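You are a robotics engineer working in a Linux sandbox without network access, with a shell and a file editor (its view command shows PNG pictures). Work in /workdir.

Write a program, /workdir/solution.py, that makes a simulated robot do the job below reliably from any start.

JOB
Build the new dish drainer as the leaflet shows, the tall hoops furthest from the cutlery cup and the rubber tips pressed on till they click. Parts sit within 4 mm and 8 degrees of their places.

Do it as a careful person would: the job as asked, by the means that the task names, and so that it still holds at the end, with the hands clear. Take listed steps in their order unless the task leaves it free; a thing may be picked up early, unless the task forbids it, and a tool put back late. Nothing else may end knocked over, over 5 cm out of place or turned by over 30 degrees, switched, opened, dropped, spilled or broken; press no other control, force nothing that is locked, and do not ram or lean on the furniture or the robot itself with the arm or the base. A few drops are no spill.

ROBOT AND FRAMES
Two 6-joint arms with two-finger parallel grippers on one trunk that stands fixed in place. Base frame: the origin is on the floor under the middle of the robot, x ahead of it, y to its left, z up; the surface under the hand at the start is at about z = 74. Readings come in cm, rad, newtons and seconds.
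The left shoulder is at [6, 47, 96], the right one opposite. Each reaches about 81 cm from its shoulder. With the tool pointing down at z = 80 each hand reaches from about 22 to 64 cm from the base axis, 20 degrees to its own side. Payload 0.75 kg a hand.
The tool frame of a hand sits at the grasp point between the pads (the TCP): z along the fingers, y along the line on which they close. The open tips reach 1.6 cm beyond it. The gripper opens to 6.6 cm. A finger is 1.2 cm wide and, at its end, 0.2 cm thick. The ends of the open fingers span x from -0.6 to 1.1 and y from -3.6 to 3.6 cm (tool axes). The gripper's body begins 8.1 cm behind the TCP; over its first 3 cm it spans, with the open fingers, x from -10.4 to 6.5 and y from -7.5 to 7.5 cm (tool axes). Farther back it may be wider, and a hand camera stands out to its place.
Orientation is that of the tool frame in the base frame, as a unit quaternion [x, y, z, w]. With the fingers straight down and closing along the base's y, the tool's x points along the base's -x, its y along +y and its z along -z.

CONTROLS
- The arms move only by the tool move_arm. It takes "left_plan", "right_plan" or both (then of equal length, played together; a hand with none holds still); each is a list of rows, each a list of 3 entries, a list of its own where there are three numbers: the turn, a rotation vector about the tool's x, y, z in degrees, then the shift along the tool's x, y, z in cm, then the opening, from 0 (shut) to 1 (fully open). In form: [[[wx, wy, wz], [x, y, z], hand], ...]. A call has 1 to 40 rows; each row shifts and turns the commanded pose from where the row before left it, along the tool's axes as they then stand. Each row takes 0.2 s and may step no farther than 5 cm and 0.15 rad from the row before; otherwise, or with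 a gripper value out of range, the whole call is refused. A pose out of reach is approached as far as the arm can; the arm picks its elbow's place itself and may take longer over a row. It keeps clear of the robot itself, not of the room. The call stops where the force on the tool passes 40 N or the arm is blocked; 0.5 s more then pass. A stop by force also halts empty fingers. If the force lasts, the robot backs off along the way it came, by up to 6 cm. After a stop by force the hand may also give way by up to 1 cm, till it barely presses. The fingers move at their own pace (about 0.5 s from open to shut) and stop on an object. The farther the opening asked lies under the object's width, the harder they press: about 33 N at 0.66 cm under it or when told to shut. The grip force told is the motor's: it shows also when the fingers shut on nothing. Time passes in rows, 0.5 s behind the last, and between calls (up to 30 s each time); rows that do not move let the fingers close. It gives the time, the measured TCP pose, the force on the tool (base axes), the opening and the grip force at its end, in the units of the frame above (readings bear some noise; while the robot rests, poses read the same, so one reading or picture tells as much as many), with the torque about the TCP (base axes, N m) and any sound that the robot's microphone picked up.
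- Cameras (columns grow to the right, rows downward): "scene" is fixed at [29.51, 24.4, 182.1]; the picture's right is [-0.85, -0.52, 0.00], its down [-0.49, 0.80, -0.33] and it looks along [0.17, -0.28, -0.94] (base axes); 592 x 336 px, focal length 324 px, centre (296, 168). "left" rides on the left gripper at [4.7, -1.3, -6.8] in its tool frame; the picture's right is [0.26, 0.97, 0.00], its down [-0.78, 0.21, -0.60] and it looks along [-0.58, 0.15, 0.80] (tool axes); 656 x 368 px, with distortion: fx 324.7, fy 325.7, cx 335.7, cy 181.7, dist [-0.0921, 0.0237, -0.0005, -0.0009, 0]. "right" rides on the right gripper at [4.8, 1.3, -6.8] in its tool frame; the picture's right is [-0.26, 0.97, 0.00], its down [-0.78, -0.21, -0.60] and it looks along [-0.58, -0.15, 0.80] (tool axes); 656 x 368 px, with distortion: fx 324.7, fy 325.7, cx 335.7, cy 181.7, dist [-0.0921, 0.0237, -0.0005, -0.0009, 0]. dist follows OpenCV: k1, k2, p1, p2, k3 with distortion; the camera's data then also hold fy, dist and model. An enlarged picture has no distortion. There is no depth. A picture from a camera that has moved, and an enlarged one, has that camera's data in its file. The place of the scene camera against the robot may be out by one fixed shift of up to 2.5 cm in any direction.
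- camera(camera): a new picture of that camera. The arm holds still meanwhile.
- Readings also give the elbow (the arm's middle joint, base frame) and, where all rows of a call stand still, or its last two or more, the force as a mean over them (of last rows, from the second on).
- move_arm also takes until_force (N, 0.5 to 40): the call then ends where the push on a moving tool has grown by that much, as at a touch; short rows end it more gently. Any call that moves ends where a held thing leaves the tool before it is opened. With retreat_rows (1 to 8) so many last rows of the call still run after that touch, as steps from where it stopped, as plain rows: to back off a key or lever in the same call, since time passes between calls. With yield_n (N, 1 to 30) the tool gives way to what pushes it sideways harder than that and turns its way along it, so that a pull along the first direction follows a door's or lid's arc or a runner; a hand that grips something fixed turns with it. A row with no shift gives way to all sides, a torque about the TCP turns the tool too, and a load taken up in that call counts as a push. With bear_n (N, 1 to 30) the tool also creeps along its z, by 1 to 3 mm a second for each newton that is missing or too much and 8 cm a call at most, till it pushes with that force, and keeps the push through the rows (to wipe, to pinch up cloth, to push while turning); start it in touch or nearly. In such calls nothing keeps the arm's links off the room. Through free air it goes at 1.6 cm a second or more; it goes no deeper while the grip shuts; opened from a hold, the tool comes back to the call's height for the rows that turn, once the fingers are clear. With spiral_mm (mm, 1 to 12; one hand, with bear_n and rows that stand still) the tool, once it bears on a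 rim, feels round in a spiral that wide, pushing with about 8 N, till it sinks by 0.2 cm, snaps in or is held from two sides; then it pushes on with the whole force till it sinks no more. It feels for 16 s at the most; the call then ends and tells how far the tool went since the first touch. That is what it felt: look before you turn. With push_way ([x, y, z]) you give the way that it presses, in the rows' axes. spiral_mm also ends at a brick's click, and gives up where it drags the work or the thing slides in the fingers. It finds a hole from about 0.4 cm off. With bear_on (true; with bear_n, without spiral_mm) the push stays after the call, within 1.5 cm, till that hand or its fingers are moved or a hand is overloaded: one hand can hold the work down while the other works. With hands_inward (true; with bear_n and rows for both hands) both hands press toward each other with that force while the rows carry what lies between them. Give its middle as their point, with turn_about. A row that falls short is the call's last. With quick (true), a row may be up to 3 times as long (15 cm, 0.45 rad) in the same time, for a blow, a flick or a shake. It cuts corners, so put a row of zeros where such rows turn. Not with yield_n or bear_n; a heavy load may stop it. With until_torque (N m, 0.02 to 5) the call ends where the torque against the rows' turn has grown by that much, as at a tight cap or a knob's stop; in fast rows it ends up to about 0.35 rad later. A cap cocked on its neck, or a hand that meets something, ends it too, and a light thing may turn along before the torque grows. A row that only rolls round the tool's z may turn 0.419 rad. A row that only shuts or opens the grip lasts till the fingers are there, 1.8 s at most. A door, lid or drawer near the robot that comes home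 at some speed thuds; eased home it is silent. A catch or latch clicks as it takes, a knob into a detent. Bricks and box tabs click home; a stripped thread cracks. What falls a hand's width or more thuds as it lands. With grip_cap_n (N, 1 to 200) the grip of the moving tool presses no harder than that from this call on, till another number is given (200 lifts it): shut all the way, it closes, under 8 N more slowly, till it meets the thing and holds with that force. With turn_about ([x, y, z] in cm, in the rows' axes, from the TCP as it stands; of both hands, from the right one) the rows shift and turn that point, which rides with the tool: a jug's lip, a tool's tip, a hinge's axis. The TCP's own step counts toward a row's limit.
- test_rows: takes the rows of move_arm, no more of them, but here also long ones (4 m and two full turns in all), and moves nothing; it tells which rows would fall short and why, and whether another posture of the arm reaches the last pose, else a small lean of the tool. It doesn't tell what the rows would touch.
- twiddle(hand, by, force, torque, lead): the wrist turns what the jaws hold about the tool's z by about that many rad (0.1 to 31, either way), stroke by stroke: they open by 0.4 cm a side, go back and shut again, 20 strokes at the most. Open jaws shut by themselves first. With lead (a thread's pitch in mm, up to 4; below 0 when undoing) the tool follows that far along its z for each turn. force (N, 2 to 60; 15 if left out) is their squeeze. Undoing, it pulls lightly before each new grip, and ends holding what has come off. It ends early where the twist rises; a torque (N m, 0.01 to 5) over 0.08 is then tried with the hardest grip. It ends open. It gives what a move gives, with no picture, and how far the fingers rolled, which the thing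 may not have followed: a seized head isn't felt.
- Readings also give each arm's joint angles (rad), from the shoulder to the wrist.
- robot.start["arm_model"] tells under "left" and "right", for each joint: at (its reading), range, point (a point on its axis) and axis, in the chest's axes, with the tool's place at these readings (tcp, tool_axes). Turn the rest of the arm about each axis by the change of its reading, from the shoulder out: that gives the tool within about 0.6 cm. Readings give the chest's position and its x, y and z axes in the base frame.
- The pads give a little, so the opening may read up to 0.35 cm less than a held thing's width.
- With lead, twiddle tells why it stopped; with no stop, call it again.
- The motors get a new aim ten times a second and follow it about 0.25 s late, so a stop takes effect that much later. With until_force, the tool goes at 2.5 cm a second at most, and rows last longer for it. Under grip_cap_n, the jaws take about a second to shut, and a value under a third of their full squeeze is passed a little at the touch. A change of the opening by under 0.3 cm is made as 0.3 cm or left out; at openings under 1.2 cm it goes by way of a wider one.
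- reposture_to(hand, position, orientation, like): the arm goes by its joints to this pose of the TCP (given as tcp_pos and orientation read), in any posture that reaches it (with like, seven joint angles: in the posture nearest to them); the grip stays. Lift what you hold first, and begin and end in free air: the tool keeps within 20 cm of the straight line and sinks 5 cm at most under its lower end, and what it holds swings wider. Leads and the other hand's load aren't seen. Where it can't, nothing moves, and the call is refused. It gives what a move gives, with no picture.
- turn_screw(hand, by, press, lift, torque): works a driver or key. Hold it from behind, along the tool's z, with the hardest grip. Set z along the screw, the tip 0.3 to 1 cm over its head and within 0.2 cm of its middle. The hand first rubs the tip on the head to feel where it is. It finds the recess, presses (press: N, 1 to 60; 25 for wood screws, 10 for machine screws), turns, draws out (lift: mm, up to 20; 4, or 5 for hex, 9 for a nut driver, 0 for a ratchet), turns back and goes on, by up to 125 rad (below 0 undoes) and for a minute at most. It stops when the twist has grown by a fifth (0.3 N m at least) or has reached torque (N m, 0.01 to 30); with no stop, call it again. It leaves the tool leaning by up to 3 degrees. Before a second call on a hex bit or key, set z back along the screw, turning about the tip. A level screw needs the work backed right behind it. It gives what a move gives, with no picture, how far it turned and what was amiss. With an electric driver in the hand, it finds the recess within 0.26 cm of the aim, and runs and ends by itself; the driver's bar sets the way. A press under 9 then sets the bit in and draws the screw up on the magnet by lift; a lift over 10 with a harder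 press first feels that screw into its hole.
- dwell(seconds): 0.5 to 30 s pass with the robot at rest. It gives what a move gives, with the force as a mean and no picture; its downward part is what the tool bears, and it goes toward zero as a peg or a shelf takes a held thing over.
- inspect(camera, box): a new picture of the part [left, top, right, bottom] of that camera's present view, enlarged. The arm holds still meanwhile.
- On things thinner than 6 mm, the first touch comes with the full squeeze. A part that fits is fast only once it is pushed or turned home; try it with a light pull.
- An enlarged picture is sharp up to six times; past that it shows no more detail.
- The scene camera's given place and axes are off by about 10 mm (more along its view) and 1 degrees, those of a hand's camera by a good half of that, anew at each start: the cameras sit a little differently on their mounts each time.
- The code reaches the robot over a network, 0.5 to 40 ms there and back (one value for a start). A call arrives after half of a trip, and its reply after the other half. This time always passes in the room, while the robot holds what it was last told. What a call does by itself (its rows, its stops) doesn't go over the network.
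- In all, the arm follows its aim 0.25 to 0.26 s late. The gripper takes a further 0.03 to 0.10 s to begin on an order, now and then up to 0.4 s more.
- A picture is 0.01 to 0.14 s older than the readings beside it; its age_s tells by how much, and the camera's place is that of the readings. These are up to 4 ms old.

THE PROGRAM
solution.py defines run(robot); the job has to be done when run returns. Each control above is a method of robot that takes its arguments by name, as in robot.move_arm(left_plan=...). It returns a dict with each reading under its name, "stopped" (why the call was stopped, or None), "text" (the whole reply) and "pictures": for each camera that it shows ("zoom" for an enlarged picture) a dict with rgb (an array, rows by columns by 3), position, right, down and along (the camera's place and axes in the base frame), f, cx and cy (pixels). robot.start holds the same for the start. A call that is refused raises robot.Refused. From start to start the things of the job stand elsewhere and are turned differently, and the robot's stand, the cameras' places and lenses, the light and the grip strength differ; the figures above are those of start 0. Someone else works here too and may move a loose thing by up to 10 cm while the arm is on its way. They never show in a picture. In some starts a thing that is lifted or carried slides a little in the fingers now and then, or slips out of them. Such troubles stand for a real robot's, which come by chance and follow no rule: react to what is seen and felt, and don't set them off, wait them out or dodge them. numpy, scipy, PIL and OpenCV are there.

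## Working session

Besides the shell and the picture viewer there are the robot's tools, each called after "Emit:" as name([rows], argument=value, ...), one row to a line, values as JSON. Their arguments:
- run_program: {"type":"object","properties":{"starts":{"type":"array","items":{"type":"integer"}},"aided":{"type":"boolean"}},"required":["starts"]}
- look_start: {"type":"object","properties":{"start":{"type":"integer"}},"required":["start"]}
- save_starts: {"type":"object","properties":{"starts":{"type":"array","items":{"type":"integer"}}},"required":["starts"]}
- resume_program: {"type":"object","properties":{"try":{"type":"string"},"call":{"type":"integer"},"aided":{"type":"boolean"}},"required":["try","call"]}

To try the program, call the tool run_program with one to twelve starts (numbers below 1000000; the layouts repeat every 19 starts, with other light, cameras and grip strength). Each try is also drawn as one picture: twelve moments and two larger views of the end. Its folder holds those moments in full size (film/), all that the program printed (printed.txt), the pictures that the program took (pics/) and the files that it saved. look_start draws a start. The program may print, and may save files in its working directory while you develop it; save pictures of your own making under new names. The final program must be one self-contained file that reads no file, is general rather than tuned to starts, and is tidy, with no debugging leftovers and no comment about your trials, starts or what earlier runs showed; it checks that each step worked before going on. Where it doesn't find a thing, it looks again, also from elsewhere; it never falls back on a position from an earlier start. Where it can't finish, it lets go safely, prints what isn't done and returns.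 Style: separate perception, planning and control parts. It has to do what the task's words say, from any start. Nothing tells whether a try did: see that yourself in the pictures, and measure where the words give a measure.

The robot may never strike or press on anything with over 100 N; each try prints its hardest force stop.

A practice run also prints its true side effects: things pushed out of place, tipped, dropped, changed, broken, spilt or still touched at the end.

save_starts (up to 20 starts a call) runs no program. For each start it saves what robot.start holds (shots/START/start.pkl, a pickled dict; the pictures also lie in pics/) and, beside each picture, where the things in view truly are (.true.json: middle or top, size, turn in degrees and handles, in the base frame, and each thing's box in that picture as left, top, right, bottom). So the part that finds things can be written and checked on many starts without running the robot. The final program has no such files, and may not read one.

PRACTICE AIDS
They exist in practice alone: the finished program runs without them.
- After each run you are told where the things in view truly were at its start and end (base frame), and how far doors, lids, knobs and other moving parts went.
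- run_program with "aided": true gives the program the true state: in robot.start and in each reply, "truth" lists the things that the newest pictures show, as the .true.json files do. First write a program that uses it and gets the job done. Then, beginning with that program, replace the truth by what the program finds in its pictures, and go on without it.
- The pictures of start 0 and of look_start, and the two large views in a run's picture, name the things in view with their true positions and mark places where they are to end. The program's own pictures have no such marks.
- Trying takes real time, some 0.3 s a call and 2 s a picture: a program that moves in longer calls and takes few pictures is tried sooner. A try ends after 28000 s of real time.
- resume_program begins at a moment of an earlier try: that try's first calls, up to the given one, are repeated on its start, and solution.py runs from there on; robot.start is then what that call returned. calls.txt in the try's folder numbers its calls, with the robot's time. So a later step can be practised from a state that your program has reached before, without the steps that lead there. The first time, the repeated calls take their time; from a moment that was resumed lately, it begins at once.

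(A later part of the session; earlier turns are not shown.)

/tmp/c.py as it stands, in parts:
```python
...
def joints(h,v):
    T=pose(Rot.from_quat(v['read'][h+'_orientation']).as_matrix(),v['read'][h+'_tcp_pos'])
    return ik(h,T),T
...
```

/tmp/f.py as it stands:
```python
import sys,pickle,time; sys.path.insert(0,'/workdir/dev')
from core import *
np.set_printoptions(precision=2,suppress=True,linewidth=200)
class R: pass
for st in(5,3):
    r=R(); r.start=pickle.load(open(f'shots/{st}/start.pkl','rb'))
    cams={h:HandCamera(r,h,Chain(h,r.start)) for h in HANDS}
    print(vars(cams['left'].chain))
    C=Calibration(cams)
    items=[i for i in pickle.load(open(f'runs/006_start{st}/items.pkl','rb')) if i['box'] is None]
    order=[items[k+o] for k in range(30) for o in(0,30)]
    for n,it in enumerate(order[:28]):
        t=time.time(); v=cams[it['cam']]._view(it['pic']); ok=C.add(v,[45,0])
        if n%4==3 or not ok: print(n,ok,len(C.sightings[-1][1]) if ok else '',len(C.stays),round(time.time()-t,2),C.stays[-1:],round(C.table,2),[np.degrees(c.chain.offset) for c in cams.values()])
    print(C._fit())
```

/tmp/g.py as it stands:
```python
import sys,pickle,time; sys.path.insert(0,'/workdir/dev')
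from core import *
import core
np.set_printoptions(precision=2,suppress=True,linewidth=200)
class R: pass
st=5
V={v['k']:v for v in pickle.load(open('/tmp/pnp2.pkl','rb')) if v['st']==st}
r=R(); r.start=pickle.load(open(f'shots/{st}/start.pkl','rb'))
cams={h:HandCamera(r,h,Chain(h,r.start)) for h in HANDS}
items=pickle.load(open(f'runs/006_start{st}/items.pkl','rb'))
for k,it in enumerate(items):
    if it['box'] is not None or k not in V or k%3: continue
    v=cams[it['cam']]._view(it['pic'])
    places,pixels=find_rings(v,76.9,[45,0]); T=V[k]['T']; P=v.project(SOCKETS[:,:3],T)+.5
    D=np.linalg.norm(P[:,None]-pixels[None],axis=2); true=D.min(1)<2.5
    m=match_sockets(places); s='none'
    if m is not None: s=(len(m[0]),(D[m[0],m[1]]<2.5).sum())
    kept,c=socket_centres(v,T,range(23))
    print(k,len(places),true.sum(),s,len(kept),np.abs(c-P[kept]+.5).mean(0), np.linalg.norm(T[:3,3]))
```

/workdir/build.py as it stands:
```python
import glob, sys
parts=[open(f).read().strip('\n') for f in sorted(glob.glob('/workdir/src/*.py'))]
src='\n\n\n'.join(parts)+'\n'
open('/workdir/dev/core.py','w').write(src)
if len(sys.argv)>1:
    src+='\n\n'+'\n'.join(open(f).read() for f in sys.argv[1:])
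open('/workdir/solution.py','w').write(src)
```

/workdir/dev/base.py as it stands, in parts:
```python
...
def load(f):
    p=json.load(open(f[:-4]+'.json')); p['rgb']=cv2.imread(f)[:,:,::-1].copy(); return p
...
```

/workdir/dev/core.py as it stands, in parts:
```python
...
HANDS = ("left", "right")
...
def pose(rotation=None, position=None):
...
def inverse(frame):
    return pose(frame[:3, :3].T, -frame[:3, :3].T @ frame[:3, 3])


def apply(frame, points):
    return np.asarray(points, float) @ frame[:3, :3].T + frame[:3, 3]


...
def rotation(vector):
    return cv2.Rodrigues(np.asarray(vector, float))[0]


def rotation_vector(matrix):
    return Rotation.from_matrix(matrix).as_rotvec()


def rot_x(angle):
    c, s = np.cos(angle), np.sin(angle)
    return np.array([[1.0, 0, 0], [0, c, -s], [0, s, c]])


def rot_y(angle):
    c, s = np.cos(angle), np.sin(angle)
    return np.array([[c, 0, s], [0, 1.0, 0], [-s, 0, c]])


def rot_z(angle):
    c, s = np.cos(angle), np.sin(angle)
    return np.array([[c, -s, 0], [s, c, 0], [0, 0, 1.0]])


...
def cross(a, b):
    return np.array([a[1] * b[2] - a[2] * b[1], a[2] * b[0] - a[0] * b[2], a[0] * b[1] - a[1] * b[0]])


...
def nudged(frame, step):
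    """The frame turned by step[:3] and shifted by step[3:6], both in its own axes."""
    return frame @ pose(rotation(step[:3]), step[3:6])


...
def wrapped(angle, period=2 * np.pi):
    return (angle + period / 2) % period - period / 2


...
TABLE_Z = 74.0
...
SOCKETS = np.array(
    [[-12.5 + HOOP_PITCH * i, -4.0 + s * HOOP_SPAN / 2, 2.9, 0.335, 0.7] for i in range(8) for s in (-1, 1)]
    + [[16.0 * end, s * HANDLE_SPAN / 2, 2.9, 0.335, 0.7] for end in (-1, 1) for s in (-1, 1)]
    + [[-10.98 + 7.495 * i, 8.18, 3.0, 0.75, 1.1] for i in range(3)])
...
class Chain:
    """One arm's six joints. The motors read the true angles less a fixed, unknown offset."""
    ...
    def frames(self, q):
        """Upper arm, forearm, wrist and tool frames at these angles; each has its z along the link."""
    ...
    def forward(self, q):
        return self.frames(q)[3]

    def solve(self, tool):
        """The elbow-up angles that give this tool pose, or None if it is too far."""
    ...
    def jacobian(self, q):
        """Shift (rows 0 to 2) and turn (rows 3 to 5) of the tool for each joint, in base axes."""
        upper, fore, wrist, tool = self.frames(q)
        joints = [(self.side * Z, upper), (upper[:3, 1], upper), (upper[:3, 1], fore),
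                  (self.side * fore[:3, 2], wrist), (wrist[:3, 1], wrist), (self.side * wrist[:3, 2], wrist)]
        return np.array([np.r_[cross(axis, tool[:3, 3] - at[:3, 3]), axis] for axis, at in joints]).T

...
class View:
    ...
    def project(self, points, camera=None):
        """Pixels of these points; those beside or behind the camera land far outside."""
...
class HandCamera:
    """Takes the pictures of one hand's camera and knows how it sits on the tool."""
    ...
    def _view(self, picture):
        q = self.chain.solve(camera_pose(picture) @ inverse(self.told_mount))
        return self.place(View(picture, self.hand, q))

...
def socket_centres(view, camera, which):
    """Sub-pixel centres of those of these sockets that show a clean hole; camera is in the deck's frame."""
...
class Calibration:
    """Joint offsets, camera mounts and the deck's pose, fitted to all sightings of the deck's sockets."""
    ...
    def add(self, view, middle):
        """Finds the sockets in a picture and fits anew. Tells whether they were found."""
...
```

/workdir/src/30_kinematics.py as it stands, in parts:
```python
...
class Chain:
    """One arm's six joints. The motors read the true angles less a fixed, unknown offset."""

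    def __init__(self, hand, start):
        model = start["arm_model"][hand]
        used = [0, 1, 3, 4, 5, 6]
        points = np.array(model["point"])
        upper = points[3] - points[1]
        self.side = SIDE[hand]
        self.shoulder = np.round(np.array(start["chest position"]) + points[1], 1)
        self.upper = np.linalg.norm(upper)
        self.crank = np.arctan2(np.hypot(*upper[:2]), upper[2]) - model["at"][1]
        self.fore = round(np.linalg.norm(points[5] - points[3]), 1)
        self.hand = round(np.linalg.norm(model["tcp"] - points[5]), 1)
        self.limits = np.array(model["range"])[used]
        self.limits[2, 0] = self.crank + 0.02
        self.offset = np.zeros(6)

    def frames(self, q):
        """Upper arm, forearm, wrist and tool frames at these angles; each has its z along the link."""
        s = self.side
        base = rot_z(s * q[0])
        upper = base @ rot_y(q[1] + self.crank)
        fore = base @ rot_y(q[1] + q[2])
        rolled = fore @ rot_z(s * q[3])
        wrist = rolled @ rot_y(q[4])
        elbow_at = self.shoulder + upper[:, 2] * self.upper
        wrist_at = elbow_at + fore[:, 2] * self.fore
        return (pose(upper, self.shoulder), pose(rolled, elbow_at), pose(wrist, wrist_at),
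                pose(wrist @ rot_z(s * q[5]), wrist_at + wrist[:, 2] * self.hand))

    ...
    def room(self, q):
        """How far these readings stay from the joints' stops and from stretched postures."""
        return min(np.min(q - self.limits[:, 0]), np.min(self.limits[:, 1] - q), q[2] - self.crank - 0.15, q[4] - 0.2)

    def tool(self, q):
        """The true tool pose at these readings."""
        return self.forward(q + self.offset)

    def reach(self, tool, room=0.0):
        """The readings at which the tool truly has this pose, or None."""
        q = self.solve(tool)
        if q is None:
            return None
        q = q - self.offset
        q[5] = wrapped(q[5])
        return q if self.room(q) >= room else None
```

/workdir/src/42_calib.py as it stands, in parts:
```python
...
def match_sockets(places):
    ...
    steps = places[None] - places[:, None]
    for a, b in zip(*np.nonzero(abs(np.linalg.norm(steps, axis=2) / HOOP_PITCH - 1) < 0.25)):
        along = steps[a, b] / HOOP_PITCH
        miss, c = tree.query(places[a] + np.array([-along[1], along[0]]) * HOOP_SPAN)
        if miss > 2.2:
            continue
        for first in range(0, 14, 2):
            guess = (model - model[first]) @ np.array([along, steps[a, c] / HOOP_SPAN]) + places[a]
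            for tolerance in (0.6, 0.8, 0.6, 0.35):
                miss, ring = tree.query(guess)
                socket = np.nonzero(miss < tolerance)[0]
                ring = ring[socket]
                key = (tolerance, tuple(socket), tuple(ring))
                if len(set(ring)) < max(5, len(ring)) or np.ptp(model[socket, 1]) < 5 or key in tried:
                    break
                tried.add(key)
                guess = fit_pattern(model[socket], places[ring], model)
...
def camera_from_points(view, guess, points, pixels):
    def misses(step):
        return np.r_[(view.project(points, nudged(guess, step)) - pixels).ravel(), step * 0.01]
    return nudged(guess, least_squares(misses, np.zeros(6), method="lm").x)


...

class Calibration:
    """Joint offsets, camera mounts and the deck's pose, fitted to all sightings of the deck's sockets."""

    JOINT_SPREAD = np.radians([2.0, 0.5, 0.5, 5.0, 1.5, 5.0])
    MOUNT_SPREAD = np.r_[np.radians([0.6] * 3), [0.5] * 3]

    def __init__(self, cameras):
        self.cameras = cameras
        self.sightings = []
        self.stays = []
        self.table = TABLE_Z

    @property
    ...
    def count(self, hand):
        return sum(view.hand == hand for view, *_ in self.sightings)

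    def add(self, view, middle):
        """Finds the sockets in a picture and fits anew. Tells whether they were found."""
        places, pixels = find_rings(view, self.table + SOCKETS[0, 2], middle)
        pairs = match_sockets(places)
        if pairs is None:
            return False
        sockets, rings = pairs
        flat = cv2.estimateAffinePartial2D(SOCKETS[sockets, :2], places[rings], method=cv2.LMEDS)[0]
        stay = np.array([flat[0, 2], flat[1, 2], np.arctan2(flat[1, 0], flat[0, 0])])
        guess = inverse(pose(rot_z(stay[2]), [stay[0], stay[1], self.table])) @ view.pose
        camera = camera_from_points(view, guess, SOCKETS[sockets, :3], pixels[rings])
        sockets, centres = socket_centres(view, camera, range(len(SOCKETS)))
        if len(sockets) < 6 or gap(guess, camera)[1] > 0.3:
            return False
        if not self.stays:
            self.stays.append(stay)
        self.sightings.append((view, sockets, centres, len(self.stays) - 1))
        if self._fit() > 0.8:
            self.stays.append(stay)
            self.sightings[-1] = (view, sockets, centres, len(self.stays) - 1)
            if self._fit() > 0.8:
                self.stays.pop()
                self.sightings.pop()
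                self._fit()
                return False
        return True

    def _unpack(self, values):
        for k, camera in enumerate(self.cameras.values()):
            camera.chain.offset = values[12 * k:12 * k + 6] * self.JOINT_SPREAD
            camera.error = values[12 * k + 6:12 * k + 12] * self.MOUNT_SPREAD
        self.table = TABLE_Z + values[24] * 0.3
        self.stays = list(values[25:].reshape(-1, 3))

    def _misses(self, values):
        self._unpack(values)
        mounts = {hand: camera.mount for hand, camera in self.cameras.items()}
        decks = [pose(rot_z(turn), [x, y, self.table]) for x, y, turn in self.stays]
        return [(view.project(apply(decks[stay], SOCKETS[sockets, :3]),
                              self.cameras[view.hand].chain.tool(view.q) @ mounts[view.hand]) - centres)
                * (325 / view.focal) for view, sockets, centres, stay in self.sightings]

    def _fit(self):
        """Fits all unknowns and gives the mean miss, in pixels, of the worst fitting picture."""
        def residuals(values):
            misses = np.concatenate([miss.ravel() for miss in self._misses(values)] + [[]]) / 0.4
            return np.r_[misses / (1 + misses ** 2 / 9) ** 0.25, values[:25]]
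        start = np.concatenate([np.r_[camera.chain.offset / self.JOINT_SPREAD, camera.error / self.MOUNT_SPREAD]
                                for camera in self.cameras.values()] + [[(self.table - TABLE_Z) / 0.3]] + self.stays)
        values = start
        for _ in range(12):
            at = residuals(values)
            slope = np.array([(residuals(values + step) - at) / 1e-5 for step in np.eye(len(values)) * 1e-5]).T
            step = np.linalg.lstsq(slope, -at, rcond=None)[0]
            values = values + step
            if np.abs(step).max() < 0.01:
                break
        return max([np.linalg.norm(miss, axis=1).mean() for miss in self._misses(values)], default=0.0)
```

```bash
cd /workdir; python3 - <<'E'
s=open('src/42_calib.py').read()
s=s.replace("for tolerance in (0.6, 0.8, 0.6, 0.35):","for tolerance in (0.7, 0.8, 0.6, 0.35):")
a=s.index('    def _fit(self)')
s=s[:a]+'''    def _fit(self):
        """Fits all unknowns and gives the mean miss, in pixels, of the worst fitting picture."""
        def residuals(values):
            return np.concatenate([miss.ravel() / 0.3 for miss in self._misses(values)] + [values[:25]])
        values = np.concatenate([np.r_[camera.chain.offset / self.JOINT_SPREAD, camera.error / self.MOUNT_SPREAD]
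                                 for camera in self.cameras.values()] + [[(self.table - TABLE_Z) / 0.3]] + self.stays)
        for turn in range(6):
            at = residuals(values)
            slope = np.array([(residuals(values + step) - at) / 1e-5 for step in np.eye(len(values)) * 1e-5]).T
            weight = np.ones(len(at))
            if turn >= 3:
                weight[:-25] = (1 + at[:-25] ** 2 / 4) ** -0.5
            values = values + np.linalg.lstsq(slope * weight[:, None], -at * weight, rcond=1e-9)[0]
        return max([np.linalg.norm(miss, axis=1).mean() for miss in self._misses(values)], default=0.0)
'''
open('src/42_calib.py','w').write(s)
E
sed -i 's/n%4==3 or not ok/n%6==3 or not ok/' /tmp/f.py
python3 build.py; python3 /tmp/g.py | cut -c1-32 | tr '\n' ';'; echo; python3 /tmp/f.py | grep -v -e '^ ' -e '^{' | sed 's/array//g'
```

```text
0 36 17 (17, np.int64(17)) 17 [0;3 32 10 (10, np.int64(10)) 10 [0;9 30 17 (17, np.int64(17)) 17 [0;12 31 17 (17, np.int64(17)) 17 [;15 31 17 (17, np.int64(17)) 17 [;18 44 18 (19, np.int64(18)) 18 [;21 60 22 (22, np.int64(22)) 22 [;24 23 14 (11, np.int64(10)) 14 [;27 29 17 (17, np.int64(17)) 17 [;30 60 21 (21, np.int64(21)) 21 [;33 49 21 (21, np.int64(21)) 21 [;36 27 18 (18, np.int64(18)) 17 [;39 25 12 (12, np.int64(12)) 12 [;42 30 18 (18, np.int64(18)) 18 [;48 43 21 (21, np.int64(21)) 20 [;51 24 13 (13, np.int64(13)) 13 [;54 36 17 (17, np.int64(17)) 17 [;57 38 19 (19, np.int64(19)) 19 [;66 42 18 (18, np.int64(18)) 18 [;72 41 17 (18, np.int64(0)) 17 [0;78 30 18 (18, np.int64(18)) 17 [;81 31 12 (18, np.int64(0)) 12 [0;84 37 17 (17, np.int64(17)) 17 [;
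3 True 12 1 0.21 [([41.04, -3.12, -1.58])] 74.14 [([ 0.74, -0.16, -0.1 , -1.68, -0.39,  1.94]), ([ 1.33,  0.2 , -0.13, -3.72, -0.63, -4.57])]
8 False  1 0.11 [([40.84, -2.88, -1.59])] 73.83 [([ 0.56,  0.12,  0.12, -1.68, -0.36,  1.41]), ([ 1.73,  0.28, -0.11, -3.7 , -0.75, -3.95])]
9 True 13 1 0.26 [([40.89, -2.85, -1.59])] 73.83 [([ 0.5 ,  0.13,  0.11, -1.68, -0.36,  1.42]), ([ 1.61,  0.41, -0.22, -3.63, -0.75, -4.05])]
14 False  1 0.13 [([40.87, -2.86, -1.59])] 73.93 [([ 0.54, -0.09,  0.25, -1.71, -0.37,  1.6 ]), ([ 1.62,  0.38, -0.16, -3.67, -0.78, -4.03])]
15 True 17 1 0.35 [([40.88, -2.86, -1.59])] 73.93 [([ 0.54, -0.09,  0.25, -1.71, -0.37,  1.61]), ([ 1.62,  0.42, -0.19, -3.68, -0.78, -4.03])]
21 True 19 1 0.47 [([40.87, -2.88, -1.59])] 73.96 [([ 0.55, -0.11,  0.25, -1.7 , -0.38,  1.41]), ([ 1.6 ,  0.36, -0.16, -3.68, -0.78, -3.97])]
27 True 20 1 0.56 [([40.85, -2.88, -1.59])] 73.96 [([ 0.56, -0.08,  0.23, -1.71, -0.37,  1.45]), ([ 1.61,  0.42, -0.18, -3.67, -0.77, -3.99])]
0.5118538024254039
3 True 18 1 0.25 [([43.51, -4.91, -1.66])] 73.97 [([-1.58, -0.12,  0.05,  5.5 , -0.37,  1.48]), ([ 1.24, -0.02,  0.14, -3.26,  0.85,  0.94])]
9 True 10 1 0.27 [([43.92, -4.95, -1.65])] 74.0 [([-1.88, -0.66,  0.43,  5.56, -0.56,  1.57]), ([ 0.72,  0.44, -0.25, -3.18,  0.75, -0.07])]
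15 True 23 3 0.71 [([43.8 , -4.89, -1.65])] 74.02 [([-1.82, -0.58,  0.41,  5.55, -0.51,  1.79]), ([ 0.85,  0.4 , -0.21, -3.2 ,  0.75, -0.1 ])]
21 True 11 5 0.58 [([43.9 , -4.96, -1.65])] 73.95 [([-1.86, -0.5 ,  0.33,  5.56, -0.54,  1.73]), ([ 0.73,  0.47, -0.23, -3.21,  0.72, -0.16])]
27 True 17 5 0.78 [([43.88, -4.92, -1.65])] 73.88 [([-1.87, -0.41,  0.32,  5.58, -0.54,  1.75]), ([ 0.77,  0.53, -0.24, -3.2 ,  0.7 , -0.1 ])]
0.5767877418519081
```

```bash
cd /workdir; cat > /tmp/h.py <<'E'
import sys,pickle,time; sys.path.insert(0,'/workdir/dev')
from core import *
np.set_printoptions(precision=2,suppress=True,linewidth=200)
class R: pass
def grav(ch,q):
    U,F,W,T=ch.frames(q); J=ch.jacobian(q); pts=[U,U,F,W,W,W]
    ms=[(1,(U[:3,3]+F[:3,3])/2,.8),(2,(F[:3,3]+W[:3,3])/2,.8),(5,W[:3,3]+T[:3,2]*9-T[:3,0]*1,.9)]
    return np.array([sum(m*J[3:,i]@np.cross(c-pts[i][:3,3],[0,0,-1]) for k,c,m in ms if k>=i) for i in range(6)])*.0981
for st,stay in((5,[40.9,-3,np.radians(-91)]),(3,[43.8,-4.6,np.radians(-95)])):
    r=R(); r.start=pickle.load(open(f'shots/{st}/start.pkl','rb'))
    cams={h:HandCamera(r,h,Chain(h,r.start)) for h in HANDS}
    C=Calibration(cams)
    items=pickle.load(open(f'runs/006_start{st}/items.pkl','rb'))
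    pl=[i for i in items if i['box'] is None]
    for it in [pl[k+o] for k in range(4) for o in(0,30)]: C.add(cams[it['cam']]._view(it['pic']),[45,0])
    C.stays=C.stays[:1]; C.sightings=[s for s in C.sightings if s[3]==0]; C._fit(); S=[]
    for it in items:
        v=cams[it['cam']]._view(it['pic']); v.cmd=cams[v.hand].chain.solve(it['cmd'][v.hand]); v.tau=grav(cams[v.hand].chain,v.q)
        k,c=socket_centres(v,inverse(C.deck)@v.pose,range(23))
        if len(k)>=6: S.append((v,k,c,0))
    for h in HANDS:
      W=[s for s in S if s[0].hand==h]; cam=cams[h]; ch=cam.chain
      def f(x,mode):
        out=[]; D=pose(rot_z(stay[2]+x[14]),[stay[0]+x[12],stay[1]+x[13],74+x[15]])
        for v,k,c,_ in W:
            q=v.q+x[:6]
            if 'g' in mode: q=q+x[16:22]*v.tau
            if 'b' in mode: q=q+x[22:28]*np.tanh(v.tau/.05)
            if 'c' in mode: q=q+x[28:34]*np.tanh((v.cmd-v.q)/.003)
            if 's' in mode: q=q+x[34:40]*(v.q-[1,.5,1.3,0,1.3,0])
            if 'h' in mode: q=q+x[40:46]*np.sin(2*v.q)+x[46:52]*np.cos(2*v.q)
            P=v.project(apply(D,SOCKETS[k,:3]),ch.forward(q)@nudged(cam.told_mount,x[6:12]))
            if 'f' in mode: P=(P-v.centre)*(1+x[52])+v.centre
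            out.append((P-c)*325/v.focal)
        return out
      for mode in('','g','b','c','s','h','f'):
        x=np.r_[ch.offset,cam.error,np.zeros(41)]
        x=least_squares(lambda x:np.r_[np.concatenate(f(x,mode)).ravel()/.2,x[:6]/.1,x[6:9]/.01,x[9:12]/.5,x[12:14]/.05,x[14]/.01,x[15]/.05,x[16:]/.02],x,loss='soft_l1').x
        e=f(x,mode); ez=[a for a,s in zip(e,W) if s[0].dist is None]; ep=[a for a,s in zip(e,W) if s[0].dist is not None]
        print(st,h,mode or '-',len(W),'mean-vec rms zoom %.3f plain %.3f | scatter zoom %.3f plain %.3f'%(np.sqrt(np.mean([a.mean(0)**2 for a in ez])),np.sqrt(np.mean([a.mean(0)**2 for a in ep])),np.mean([a.std(0) for a in ez]),np.mean([a.std(0) for a in ep])),np.degrees(x[16:][abs(x[16:])>1e-5]), x[12:16] if not mode else '')
E
time python3 /tmp/h.py
```

```text
5 left - 45 mean-vec rms zoom 0.193 plain 0.132 | scatter zoom 0.191 plain 0.213 [] [-0.04  0.23 -0.   -0.19]
5 left g 45 mean-vec rms zoom 0.170 plain 0.130 | scatter zoom 0.182 plain 0.206 [ 0.01 -0.   -0.17 -0.07  0.45] 
5 left b 45 mean-vec rms zoom 0.182 plain 0.125 | scatter zoom 0.189 plain 0.210 [ 0.01  0.01 -0.01  0.    0.  ] 
5 left c 45 mean-vec rms zoom 0.184 plain 0.129 | scatter zoom 0.189 plain 0.212 [-0.01 -0.    0.01  0.  ] 
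5 left s 45 mean-vec rms zoom 0.155 plain 0.122 | scatter zoom 0.191 plain 0.211 [-0.06 -0.02 -0.01  0.04 -0.05 -0.  ] 
5 left h 45 mean-vec rms zoom 0.157 plain 0.118 | scatter zoom 0.186 plain 0.208 [ 0.01  0.01  0.01  0.03  0.04  0.02  0.03  0.01 -0.01  0.01  0.02] 
5 left f 45 mean-vec rms zoom 0.193 plain 0.132 | scatter zoom 0.191 plain 0.213 [0.] 
5 right - 43 mean-vec rms zoom 0.188 plain 0.161 | scatter zoom 0.119 plain 0.148 [] [ 0.03  0.04 -0.    0.03]
5 right g 43 mean-vec rms zoom 0.148 plain 0.136 | scatter zoom 0.120 plain 0.143 [-0.01 -0.06  0.07  0.02 -0.03] 
5 right b 43 mean-vec rms zoom 0.174 plain 0.150 | scatter zoom 0.119 plain 0.146 [ 0.01 -0.01  0.02 -0.01  0.01] 
5 right c 43 mean-vec rms zoom 0.166 plain 0.156 | scatter zoom 0.117 plain 0.149 [ 0.01 -0.01  0.    0.    0.    0.02] 
5 right s 43 mean-vec rms zoom 0.167 plain 0.142 | scatter zoom 0.118 plain 0.142 [-0.01 -0.01  0.05 -0.05  0.03  0.01] 
5 right h 43 mean-vec rms zoom 0.155 plain 0.137 | scatter zoom 0.122 plain 0.141 [ 0.02  0.03 -0.02 -0.02 -0.01 -0.01  0.01  0.06  0.02 -0.03  0.   -0.  ] 
5 right f 43 mean-vec rms zoom 0.181 plain 0.158 | scatter zoom 0.122 plain 0.147 [0.17] 
3 left - 45 mean-vec rms zoom 0.218 plain 0.182 | scatter zoom 0.142 plain 0.159 [] [ 0.04 -0.3   0.01 -0.37]
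3 left g 45 mean-vec rms zoom 0.194 plain 0.176 | scatter zoom 0.130 plain 0.151 [-0.    0.03 -0.19 -0.22  0.52] 
3 left b 45 mean-vec rms zoom 0.217 plain 0.177 | scatter zoom 0.140 plain 0.158 [-0.01  0.01 -0.   -0.01  0.01] 
3 left c 45 mean-vec rms zoom 0.211 plain 0.178 | scatter zoom 0.142 plain 0.161 [ 0.   -0.   -0.    0.   -0.02] 
3 left s 45 mean-vec rms zoom 0.207 plain 0.164 | scatter zoom 0.134 plain 0.156 [0.02 0.1  0.11 0.07 0.16 0.01] 
3 left h 45 mean-vec rms zoom 0.197 plain 0.151 | scatter zoom 0.137 plain 0.160 [ 0.03  0.09 -0.02  0.01 -0.1  -0.01 -0.06 -0.    0.03 -0.02 -0.   -0.  ] 
3 left f 45 mean-vec rms zoom 0.217 plain 0.181 | scatter zoom 0.144 plain 0.159 [-0.08] 
3 right - 44 mean-vec rms zoom 0.153 plain 0.127 | scatter zoom 0.134 plain 0.169 [] [-0.06 -0.12  0.01  0.04]
3 right g 44 mean-vec rms zoom 0.149 plain 0.116 | scatter zoom 0.136 plain 0.167 [-0.01 -0.01  0.12  0.13 -0.89] 
3 right b 44 mean-vec rms zoom 0.150 plain 0.121 | scatter zoom 0.134 plain 0.170 [ 0.01 -0.01 -0.01 -0.05] 
3 right c 44 mean-vec rms zoom 0.146 plain 0.122 | scatter zoom 0.133 plain 0.169 [-0.    0.    0.   -0.01  0.01  0.02] 
3 right s 44 mean-vec rms zoom 0.146 plain 0.125 | scatter zoom 0.133 plain 0.161 [-0.08 -0.15 -0.03 -0.01 -0.01  0.02] 
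3 right h 44 mean-vec rms zoom 0.136 plain 0.109 | scatter zoom 0.135 plain 0.167 [-0.01 -0.07  0.02  0.   -0.01 -0.03  0.06  0.05 -0.02 -0.    0.01 -0.  ] 
3 right f 44 mean-vec rms zoom 0.154 plain 0.128 | scatter zoom 0.135 plain 0.167 [0.06] 
real	1m34.906s
user	2m13.253s
sys	0m0.869s
```

```bash
cd /workdir; python3 - <<'E'
s=open('/tmp/h.py').read()
a=s.index("    for h in HANDS:\n      W=")
s=s[:a]+'''    import copy
    base={h:copy.deepcopy(cams[h].chain) for h in HANDS}
    for h in HANDS:
      W=[s for s in S if s[0].hand==h]; cam=cams[h]
      def f(x,mode):
        out=[]; D=pose(rot_z(stay[2]+x[14]),[stay[0],stay[1],74]); ch=copy.copy(base[h]); B=np.eye(4)
        if 'B' in mode: ch.shoulder=ch.shoulder+x[22:25]
        if 'L' in mode: ch.upper+=x[25]; ch.fore+=x[26]
        if 'R' in mode: B=pose(None,ch.shoulder)@pose(rotation([x[27]/50,x[28]/50,0]))@pose(None,-ch.shoulder)
        for v,k,c,_ in W:
            q=v.q+x[:6]
            if 'g' in mode: q=q+x[16:22]*v.tau/50
            P=v.project(apply(D,SOCKETS[k,:3]),B@ch.forward(q)@nudged(cam.told_mount,x[6:12]))
            out.append((P-c)*325/v.focal)
        return out
      for mode in('','B','L','R','g','BLRg'):
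        x=np.r_[cam.chain.offset,cam.error,np.zeros(17)]
        r_=least_squares(lambda x:np.r_[np.concatenate(f(x,mode)).ravel()/.2,x[:6]/.1,x[6:9]/.01,x[9:12]/.5,x[12:14]/.05,x[14]/.01,x[15]/.05,x[16:]/.5],x,loss='soft_l1',method='trf',x_scale='jac',max_nfev=12); x=r_.x
        e=f(x,mode); ez=[a for a,s in zip(e,W) if s[0].dist is None]; ep=[a for a,s in zip(e,W) if s[0].dist is not None]
        print(st,h,mode or '-',int(r_.cost),'%.3f %.3f'%(np.sqrt(np.mean([a.mean(0)**2 for a in ez])),np.sqrt(np.mean([a.mean(0)**2 for a in ep]))),x[16:][abs(x[16:])>1e-5], np.degrees(x[14]).round(2),np.degrees(x[:6]),x[9:12])
'''
open('/tmp/h2.py','w').write(s)
E
time python3 /tmp/h2.py
```

```text
5 left - 1307 0.387 0.297 [] -0.24 [ 0.58 -0.12  0.14 -1.72 -0.38  1.37] [-0.23  0.1  -0.23]
5 left B 635 0.193 0.132 [-0.   -0.26  0.19] -0.19 [ 0.43  0.2   0.18 -1.72 -0.36  1.36] [-0.3   0.2  -0.37]
5 left L 869 0.293 0.202 [0.1  0.05] -0.35 [ 0.57 -0.04  0.17 -1.71 -0.32  1.29] [-0.29  0.12 -0.27]
5 left R 698 0.232 0.215 [-0.14 -0.63] -0.45 [ 0.74  0.58  0.08 -1.71 -0.46  1.45] [-0.29  0.19 -0.3 ]
5 left g 1113 0.330 0.260 [-0.04  0.01 -0.21 -0.14 -0.13] -0.24 [ 0.57  0.53 -0.18 -1.72 -0.27  1.36] [-0.24  0.18 -0.35]
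5 left BLRg 364 0.150 0.114 [ 0.01 -0.01 -0.09 -0.03 -0.01 -0.05 -0.32 -0.02 -0.03 -0.03  0.2  -0.37] -0.29 [ 0.52 -0.04  0.27 -1.72 -0.36  1.39] [-0.31  0.24 -0.4 ]
5 right - 587 0.207 0.173 [] -0.04 [ 1.52  0.4  -0.15 -3.7  -0.73 -4.11] [ 0.41 -0.23  0.61]
5 right B 533 0.188 0.161 [-0.03 -0.05 -0.03] -0.02 [ 1.52  0.34 -0.17 -3.69 -0.74 -4.13] [ 0.4  -0.25  0.65]
5 right L 527 0.196 0.157 [-0.06  0.02] -0.01 [ 1.52  0.35 -0.15 -3.7  -0.73 -4.14] [ 0.4  -0.23  0.61]
5 right R 477 0.189 0.160 [-0.27 -0.05] 0.05 [ 1.6   0.08 -0.09 -3.69 -0.72 -4.09] [ 0.42 -0.26  0.65]
5 right g 472 0.148 0.149 [ 0.   -0.05  0.07 -0.01  0.13] -0.01 [ 1.53  0.34  0.07 -3.71 -0.72 -4.13] [ 0.4  -0.24  0.63]
5 right BLRg 368 0.149 0.128 [-0.   -0.05  0.05  0.01  0.06 -0.07 -0.02 -0.01 -0.01  0.   -0.14 -0.17] 0.04 [ 1.56  0.35  0.03 -3.7  -0.72 -4.12] [ 0.4  -0.26  0.66]
3 left - 1876 0.568 0.519 [] 0.51 [-1.98 -0.49  0.54  5.61 -0.45  1.82] [-0.31 -0.22 -0.49]
3 left B 633 0.217 0.182 [0.05 0.37 0.37] 0.36 [-1.73 -0.17  0.33  5.59 -0.63  1.93] [-0.29 -0.33 -0.27]
3 left L 821 0.261 0.209 [-0.09 -0.24] 0.59 [-1.98 -0.46  0.41  5.61 -0.66  1.87] [-0.28 -0.25 -0.38]
3 left R 1832 0.562 0.522 [ 0.08 -0.16] 0.45 [-1.92 -0.46  0.55  5.62 -0.47  1.85] [-0.32 -0.21 -0.49]
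3 left g 1097 0.309 0.327 [ 0.06  0.02 -0.14 -0.13  0.44] 0.55 [-1.98 -1.15  0.74  5.61 -0.63  1.85] [-0.32 -0.18 -0.46]
3 left BLRg 465 0.180 0.155 [-0.04 -0.02 -0.07 -0.08 -0.02  0.03  0.4   0.15  0.03 -0.16 -0.07 -0.28] 0.32 [-1.67  0.51  0.11  5.59 -0.63  1.97] [-0.29 -0.3  -0.32]
3 right - 779 0.200 0.232 [] 0.46 [ 1.05  0.33 -0.32 -3.19  0.68 -0.04] [0.2  0.23 0.62]
3 right B 500 0.154 0.127 [-0.05  0.22 -0.04] 0.24 [ 0.84  0.36 -0.27 -3.18  0.76 -0.01] [0.24 0.27 0.52]
3 right L 552 0.177 0.151 [0.02 0.11] 0.44 [ 1.03  0.3  -0.27 -3.17  0.8  -0.03] [0.24 0.24 0.6 ]
3 right R 632 0.175 0.213 [-0.11 -0.29] 0.57 [ 1.16  0.48 -0.34 -3.18  0.68  0.  ] [0.2  0.24 0.6 ]
3 right g 593 0.177 0.161 [-0.03 -0.07  0.01  0.14 -0.74] 0.46 [ 1.03  0.71 -0.21 -3.17  0.8  -0.05] [0.22 0.24 0.6 ]
3 right BLRg 365 0.140 0.112 [-0.    0.    0.11  0.1  -0.64 -0.09  0.25  0.   -0.03 -0.01 -0.13 -0.23] 0.31 [ 0.9   0.42 -0.28 -3.17  0.74  0.01] [0.23 0.25 0.57]
real	0m31.987s
user	0m51.430s
sys	0m0.822s
```

```bash
cd /workdir; python3 - <<'E'
s=open('src/30_kinematics.py').read()
s=s.replace('''"""One arm's six joints. The motors read the true angles less a fixed, unknown offset."""
''','''"""One arm's six joints: as the motors read them, and as they truly stand."""

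    # How far the true arm may differ from the told one: joint offsets, shift and tilt of the base,
    # lengths of the upper arm and the forearm, and sag of four joints.
    SPREAD = np.r_[np.radians([2.0, 0.5, 0.5, 5.0, 1.5, 5.0]), [0.2] * 3, [0.002] * 2, [0.1] * 2, [0.005] * 4]
''')
s=s.replace("        self.offset = np.zeros(6)\n","        self.error = np.zeros(len(self.SPREAD))\n")
s=s.replace("def frames(self, q):","def frames(self, q, longer=(0.0, 0.0)):")
s=s.replace("upper[:, 2] * self.upper","upper[:, 2] * (self.upper + longer[0])").replace("fore[:, 2] * self.fore\n","fore[:, 2] * (self.fore + longer[1])\n")
a=s.index("    def tool(self, q):")
s=s[:a]+'''    def tool(self, q):
        """The true tool pose at these readings."""
        error = self.error
        s, c = np.sin(q[1] + q[2]), np.cos(q[1] + q[2])
        hand = np.sin(q[4]) * np.cos(q[3]) * c + np.cos(q[4]) * s
        load = [np.sin(q[1] + self.crank) + 0.7 * s + 0.15 * hand, s + 0.2 * hand,
                -np.sin(q[4]) * np.sin(q[3]) * s, np.cos(q[4]) * np.cos(q[3]) * s + np.sin(q[4]) * c]
        tool = self.frames(q + error[:6] + np.r_[0, error[13:] * load, 0], error[11:13])[3]
        tilt = rot_x(error[9]) @ rot_y(error[10])
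        return pose(tilt @ tool[:3, :3], tilt @ (tool[:3, 3] - self.shoulder) + self.shoulder + error[6:9])

    def reach(self, tool, room=0.0):
        """Readings at which the tool has this pose to a few millimetres, or None."""
        q = self.solve(tool)
        if q is None:
            return None
        q = q - self.error[:6]
        q[5] = wrapped(q[5])
        return q if self.room(q) >= room else None

    def exact(self, tool, q):
        """The readings near q at which the tool truly has this pose."""
        for _ in range(3):
            at = self.tool(q)
            miss = np.r_[tool[:3, 3] - at[:3, 3], rotation_vector(tool[:3, :3] @ at[:3, :3].T)]
            q = q + np.linalg.solve(self.jacobian(q + self.error[:6]), miss)
        return q
'''
open('src/30_kinematics.py','w').write(s)
s=open('src/42_calib.py').read()
a=s.index("    def _unpack(self")
s=s[:a]+'''    def _pack(self):
        arms = [np.r_[camera.chain.error / Chain.SPREAD, camera.error / self.MOUNT_SPREAD]
                for camera in self.cameras.values()]
        return np.concatenate(arms + [[(self.table - TABLE_Z) / 0.3]] + self.stays)

    def _unpack(self, values):
        size = len(Chain.SPREAD) + 6
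        for k, camera in enumerate(self.cameras.values()):
            camera.chain.error = values[size * k:size * k + size - 6] * Chain.SPREAD
            camera.error = values[size * k + size - 6:size * k + size] * self.MOUNT_SPREAD
        self.table = TABLE_Z + values[2 * size] * 0.3
        self.stays = list(values[2 * size + 1:].reshape(-1, 3))

    def _relative(self, values):
        """Each sighting's camera pose in the deck's frame."""
        self._unpack(values)
        mounts = {hand: camera.mount for hand, camera in self.cameras.items()}
        decks = [inverse(pose(rot_z(turn), [x, y, self.table])) for x, y, turn in self.stays]
        return [decks[seen.stay] @ self.cameras[seen.hand].chain.tool(seen.q) @ mounts[seen.hand]
                for seen in self.sightings]

    def _fit(self):
        """Fits all unknowns and gives the miss of the worst fitting picture, in units of its noise."""
        values = self._pack()
        bound = len(values) - 3 * len(self.stays)

        def residuals(at):
            misses = [seen.miss(camera) for seen, camera in zip(self.sightings, self._relative(at))]
            return np.concatenate(misses + [at[:bound]])

        for _ in range(5):
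            at = residuals(values)
            slope = np.array([(residuals(values + step) - at) / 1e-5 for step in np.eye(len(values)) * 1e-5]).T
            step = np.linalg.lstsq(slope, -at, rcond=1e-9)[0]
            values = values + step
            if np.abs(slope @ step).max() < 0.3:
                break
        at = residuals(values)
        return max(np.abs(at[bound * -1:]).max() * 1.2, np.linalg.norm(at[:-bound].reshape(-1, 6), axis=1).max(initial=0))
'''
s=s.replace('''    JOINT_SPREAD = np.radians([2.0, 0.5, 0.5, 5.0, 1.5, 5.0])
''','')
s=s.replace("return sum(view.hand == hand for view, *_ in self.sightings)","return sum(seen.hand == hand for seen in self.sightings)")
a=s.index("        if not self.stays:\n"); b=s.index("    def _pack")
s=s[:a]+'''        seen = Sighting(view, camera, SOCKETS[sockets, :3], centres)
        before, stays = self._pack(), list(self.stays)
        self.sightings.append(seen)
        for option in ([stays] if stays else []) + [stays + [stay]]:
            self._unpack(before)
            self.stays, seen.stay = option, len(option) - 1
            if self._fit() < 6:
                return True
        self.sightings.pop()
        self._unpack(before)
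        return False

'''+s[b:]
s=s.replace('''class Calibration:
''','''class Sighting:
    """A camera's pose against the deck, and how sure each of its directions is."""

    def __init__(self, view, guess, points, pixels):
        self.hand, self.q, self.stay = view.hand, view.q, 0
        camera = camera_from_points(view, guess, points, pixels)
        at = view.project(points, camera)
        noise = 0.15 + 0.08 * view.focal[0] / 325
        slope = np.array([(view.project(points, nudged(camera, step)) - at).ravel() / 1e-5 / noise
                          for step in np.eye(6) * 1e-5]).T
        spread = np.linalg.inv(slope.T @ slope) + np.diag([0.0004 ** 2] * 3 + [0.01 ** 2] * 3)
        self.back, self.weight = inverse(camera), np.linalg.cholesky(np.linalg.inv(spread)).T

    def miss(self, camera):
        m = self.back @ camera
        return self.weight @ [(m[2, 1] - m[1, 2]) / 2, (m[0, 2] - m[2, 0]) / 2, (m[1, 0] - m[0, 1]) / 2, *m[:3, 3]]


class Calibration:
''')
open('src/42_calib.py','w').write(s)
s=open('/tmp/f.py').read()
s=s.replace("np.degrees(c.chain.offset)","np.degrees(c.chain.error[:6])").replace("order[:28]","order[:60]").replace("n%6==3 or not ok","n%20==19 or not ok")
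s+='''    for c in cams.values(): print('E',c.chain.error[6:]/Chain.SPREAD[6:])
    print('M',np.array([np.linalg.norm(s.miss(c)) for s,c in zip(C.sightings,C._relative(C._pack()))]).round(1).tolist(),[s.stay for s in C.sightings])
'''
open('/tmp/f.py','w').write(s)
E
python3 build.py; python3 /tmp/f.py | grep -v -e '^ ' -e '^{' | sed 's/array//g'
```

```text
8 False  1 0.1 [([41.  , -2.89, -1.59])] 74.18 [([ 0.47, -0.27,  0.37, -1.74, -0.37,  1.31]), ([ 1.41,  0.29, -0.12, -3.69, -0.65, -4.07])]
14 False  1 0.1 [([41.11, -2.96, -1.59])] 74.09 [([ 0.41, -0.1 ,  0.28, -1.71, -0.33,  1.43]), ([ 1.27,  0.25,  0.14, -3.72, -0.7 , -4.21])]Traceback (most recent call last):
  File "/tmp/f.py", line 14, in <module>
    if n%20==19 or not ok: print(n,ok,len(C.sightings[-1][1]) if ok else '',len(C.stays),round(time.time()-t,2),C.stays[-1:],round(C.table,2),[np.degrees(c.chain.error[:6]) for c in cams.values()])
                                          ~~~~~~~~~~~~~~~^^^
TypeError: 'Sighting' object is not subscriptable
```

```bash
cd /workdir; ls; wc -l src/* dev/*.py
```

```text
build.py
dev
mont.py
pics
runs
shots
solution.py
src
start0
tile.py
view
   21 src/00_head.py
   94 src/10_geometry.py
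    9 src/20_kit.py
   94 src/30_kinematics.py
  104 src/40_view.py
  202 src/42_calib.py
   99 dev/base.py
  534 dev/core.py
   74 dev/rings.py
 1231 total
```

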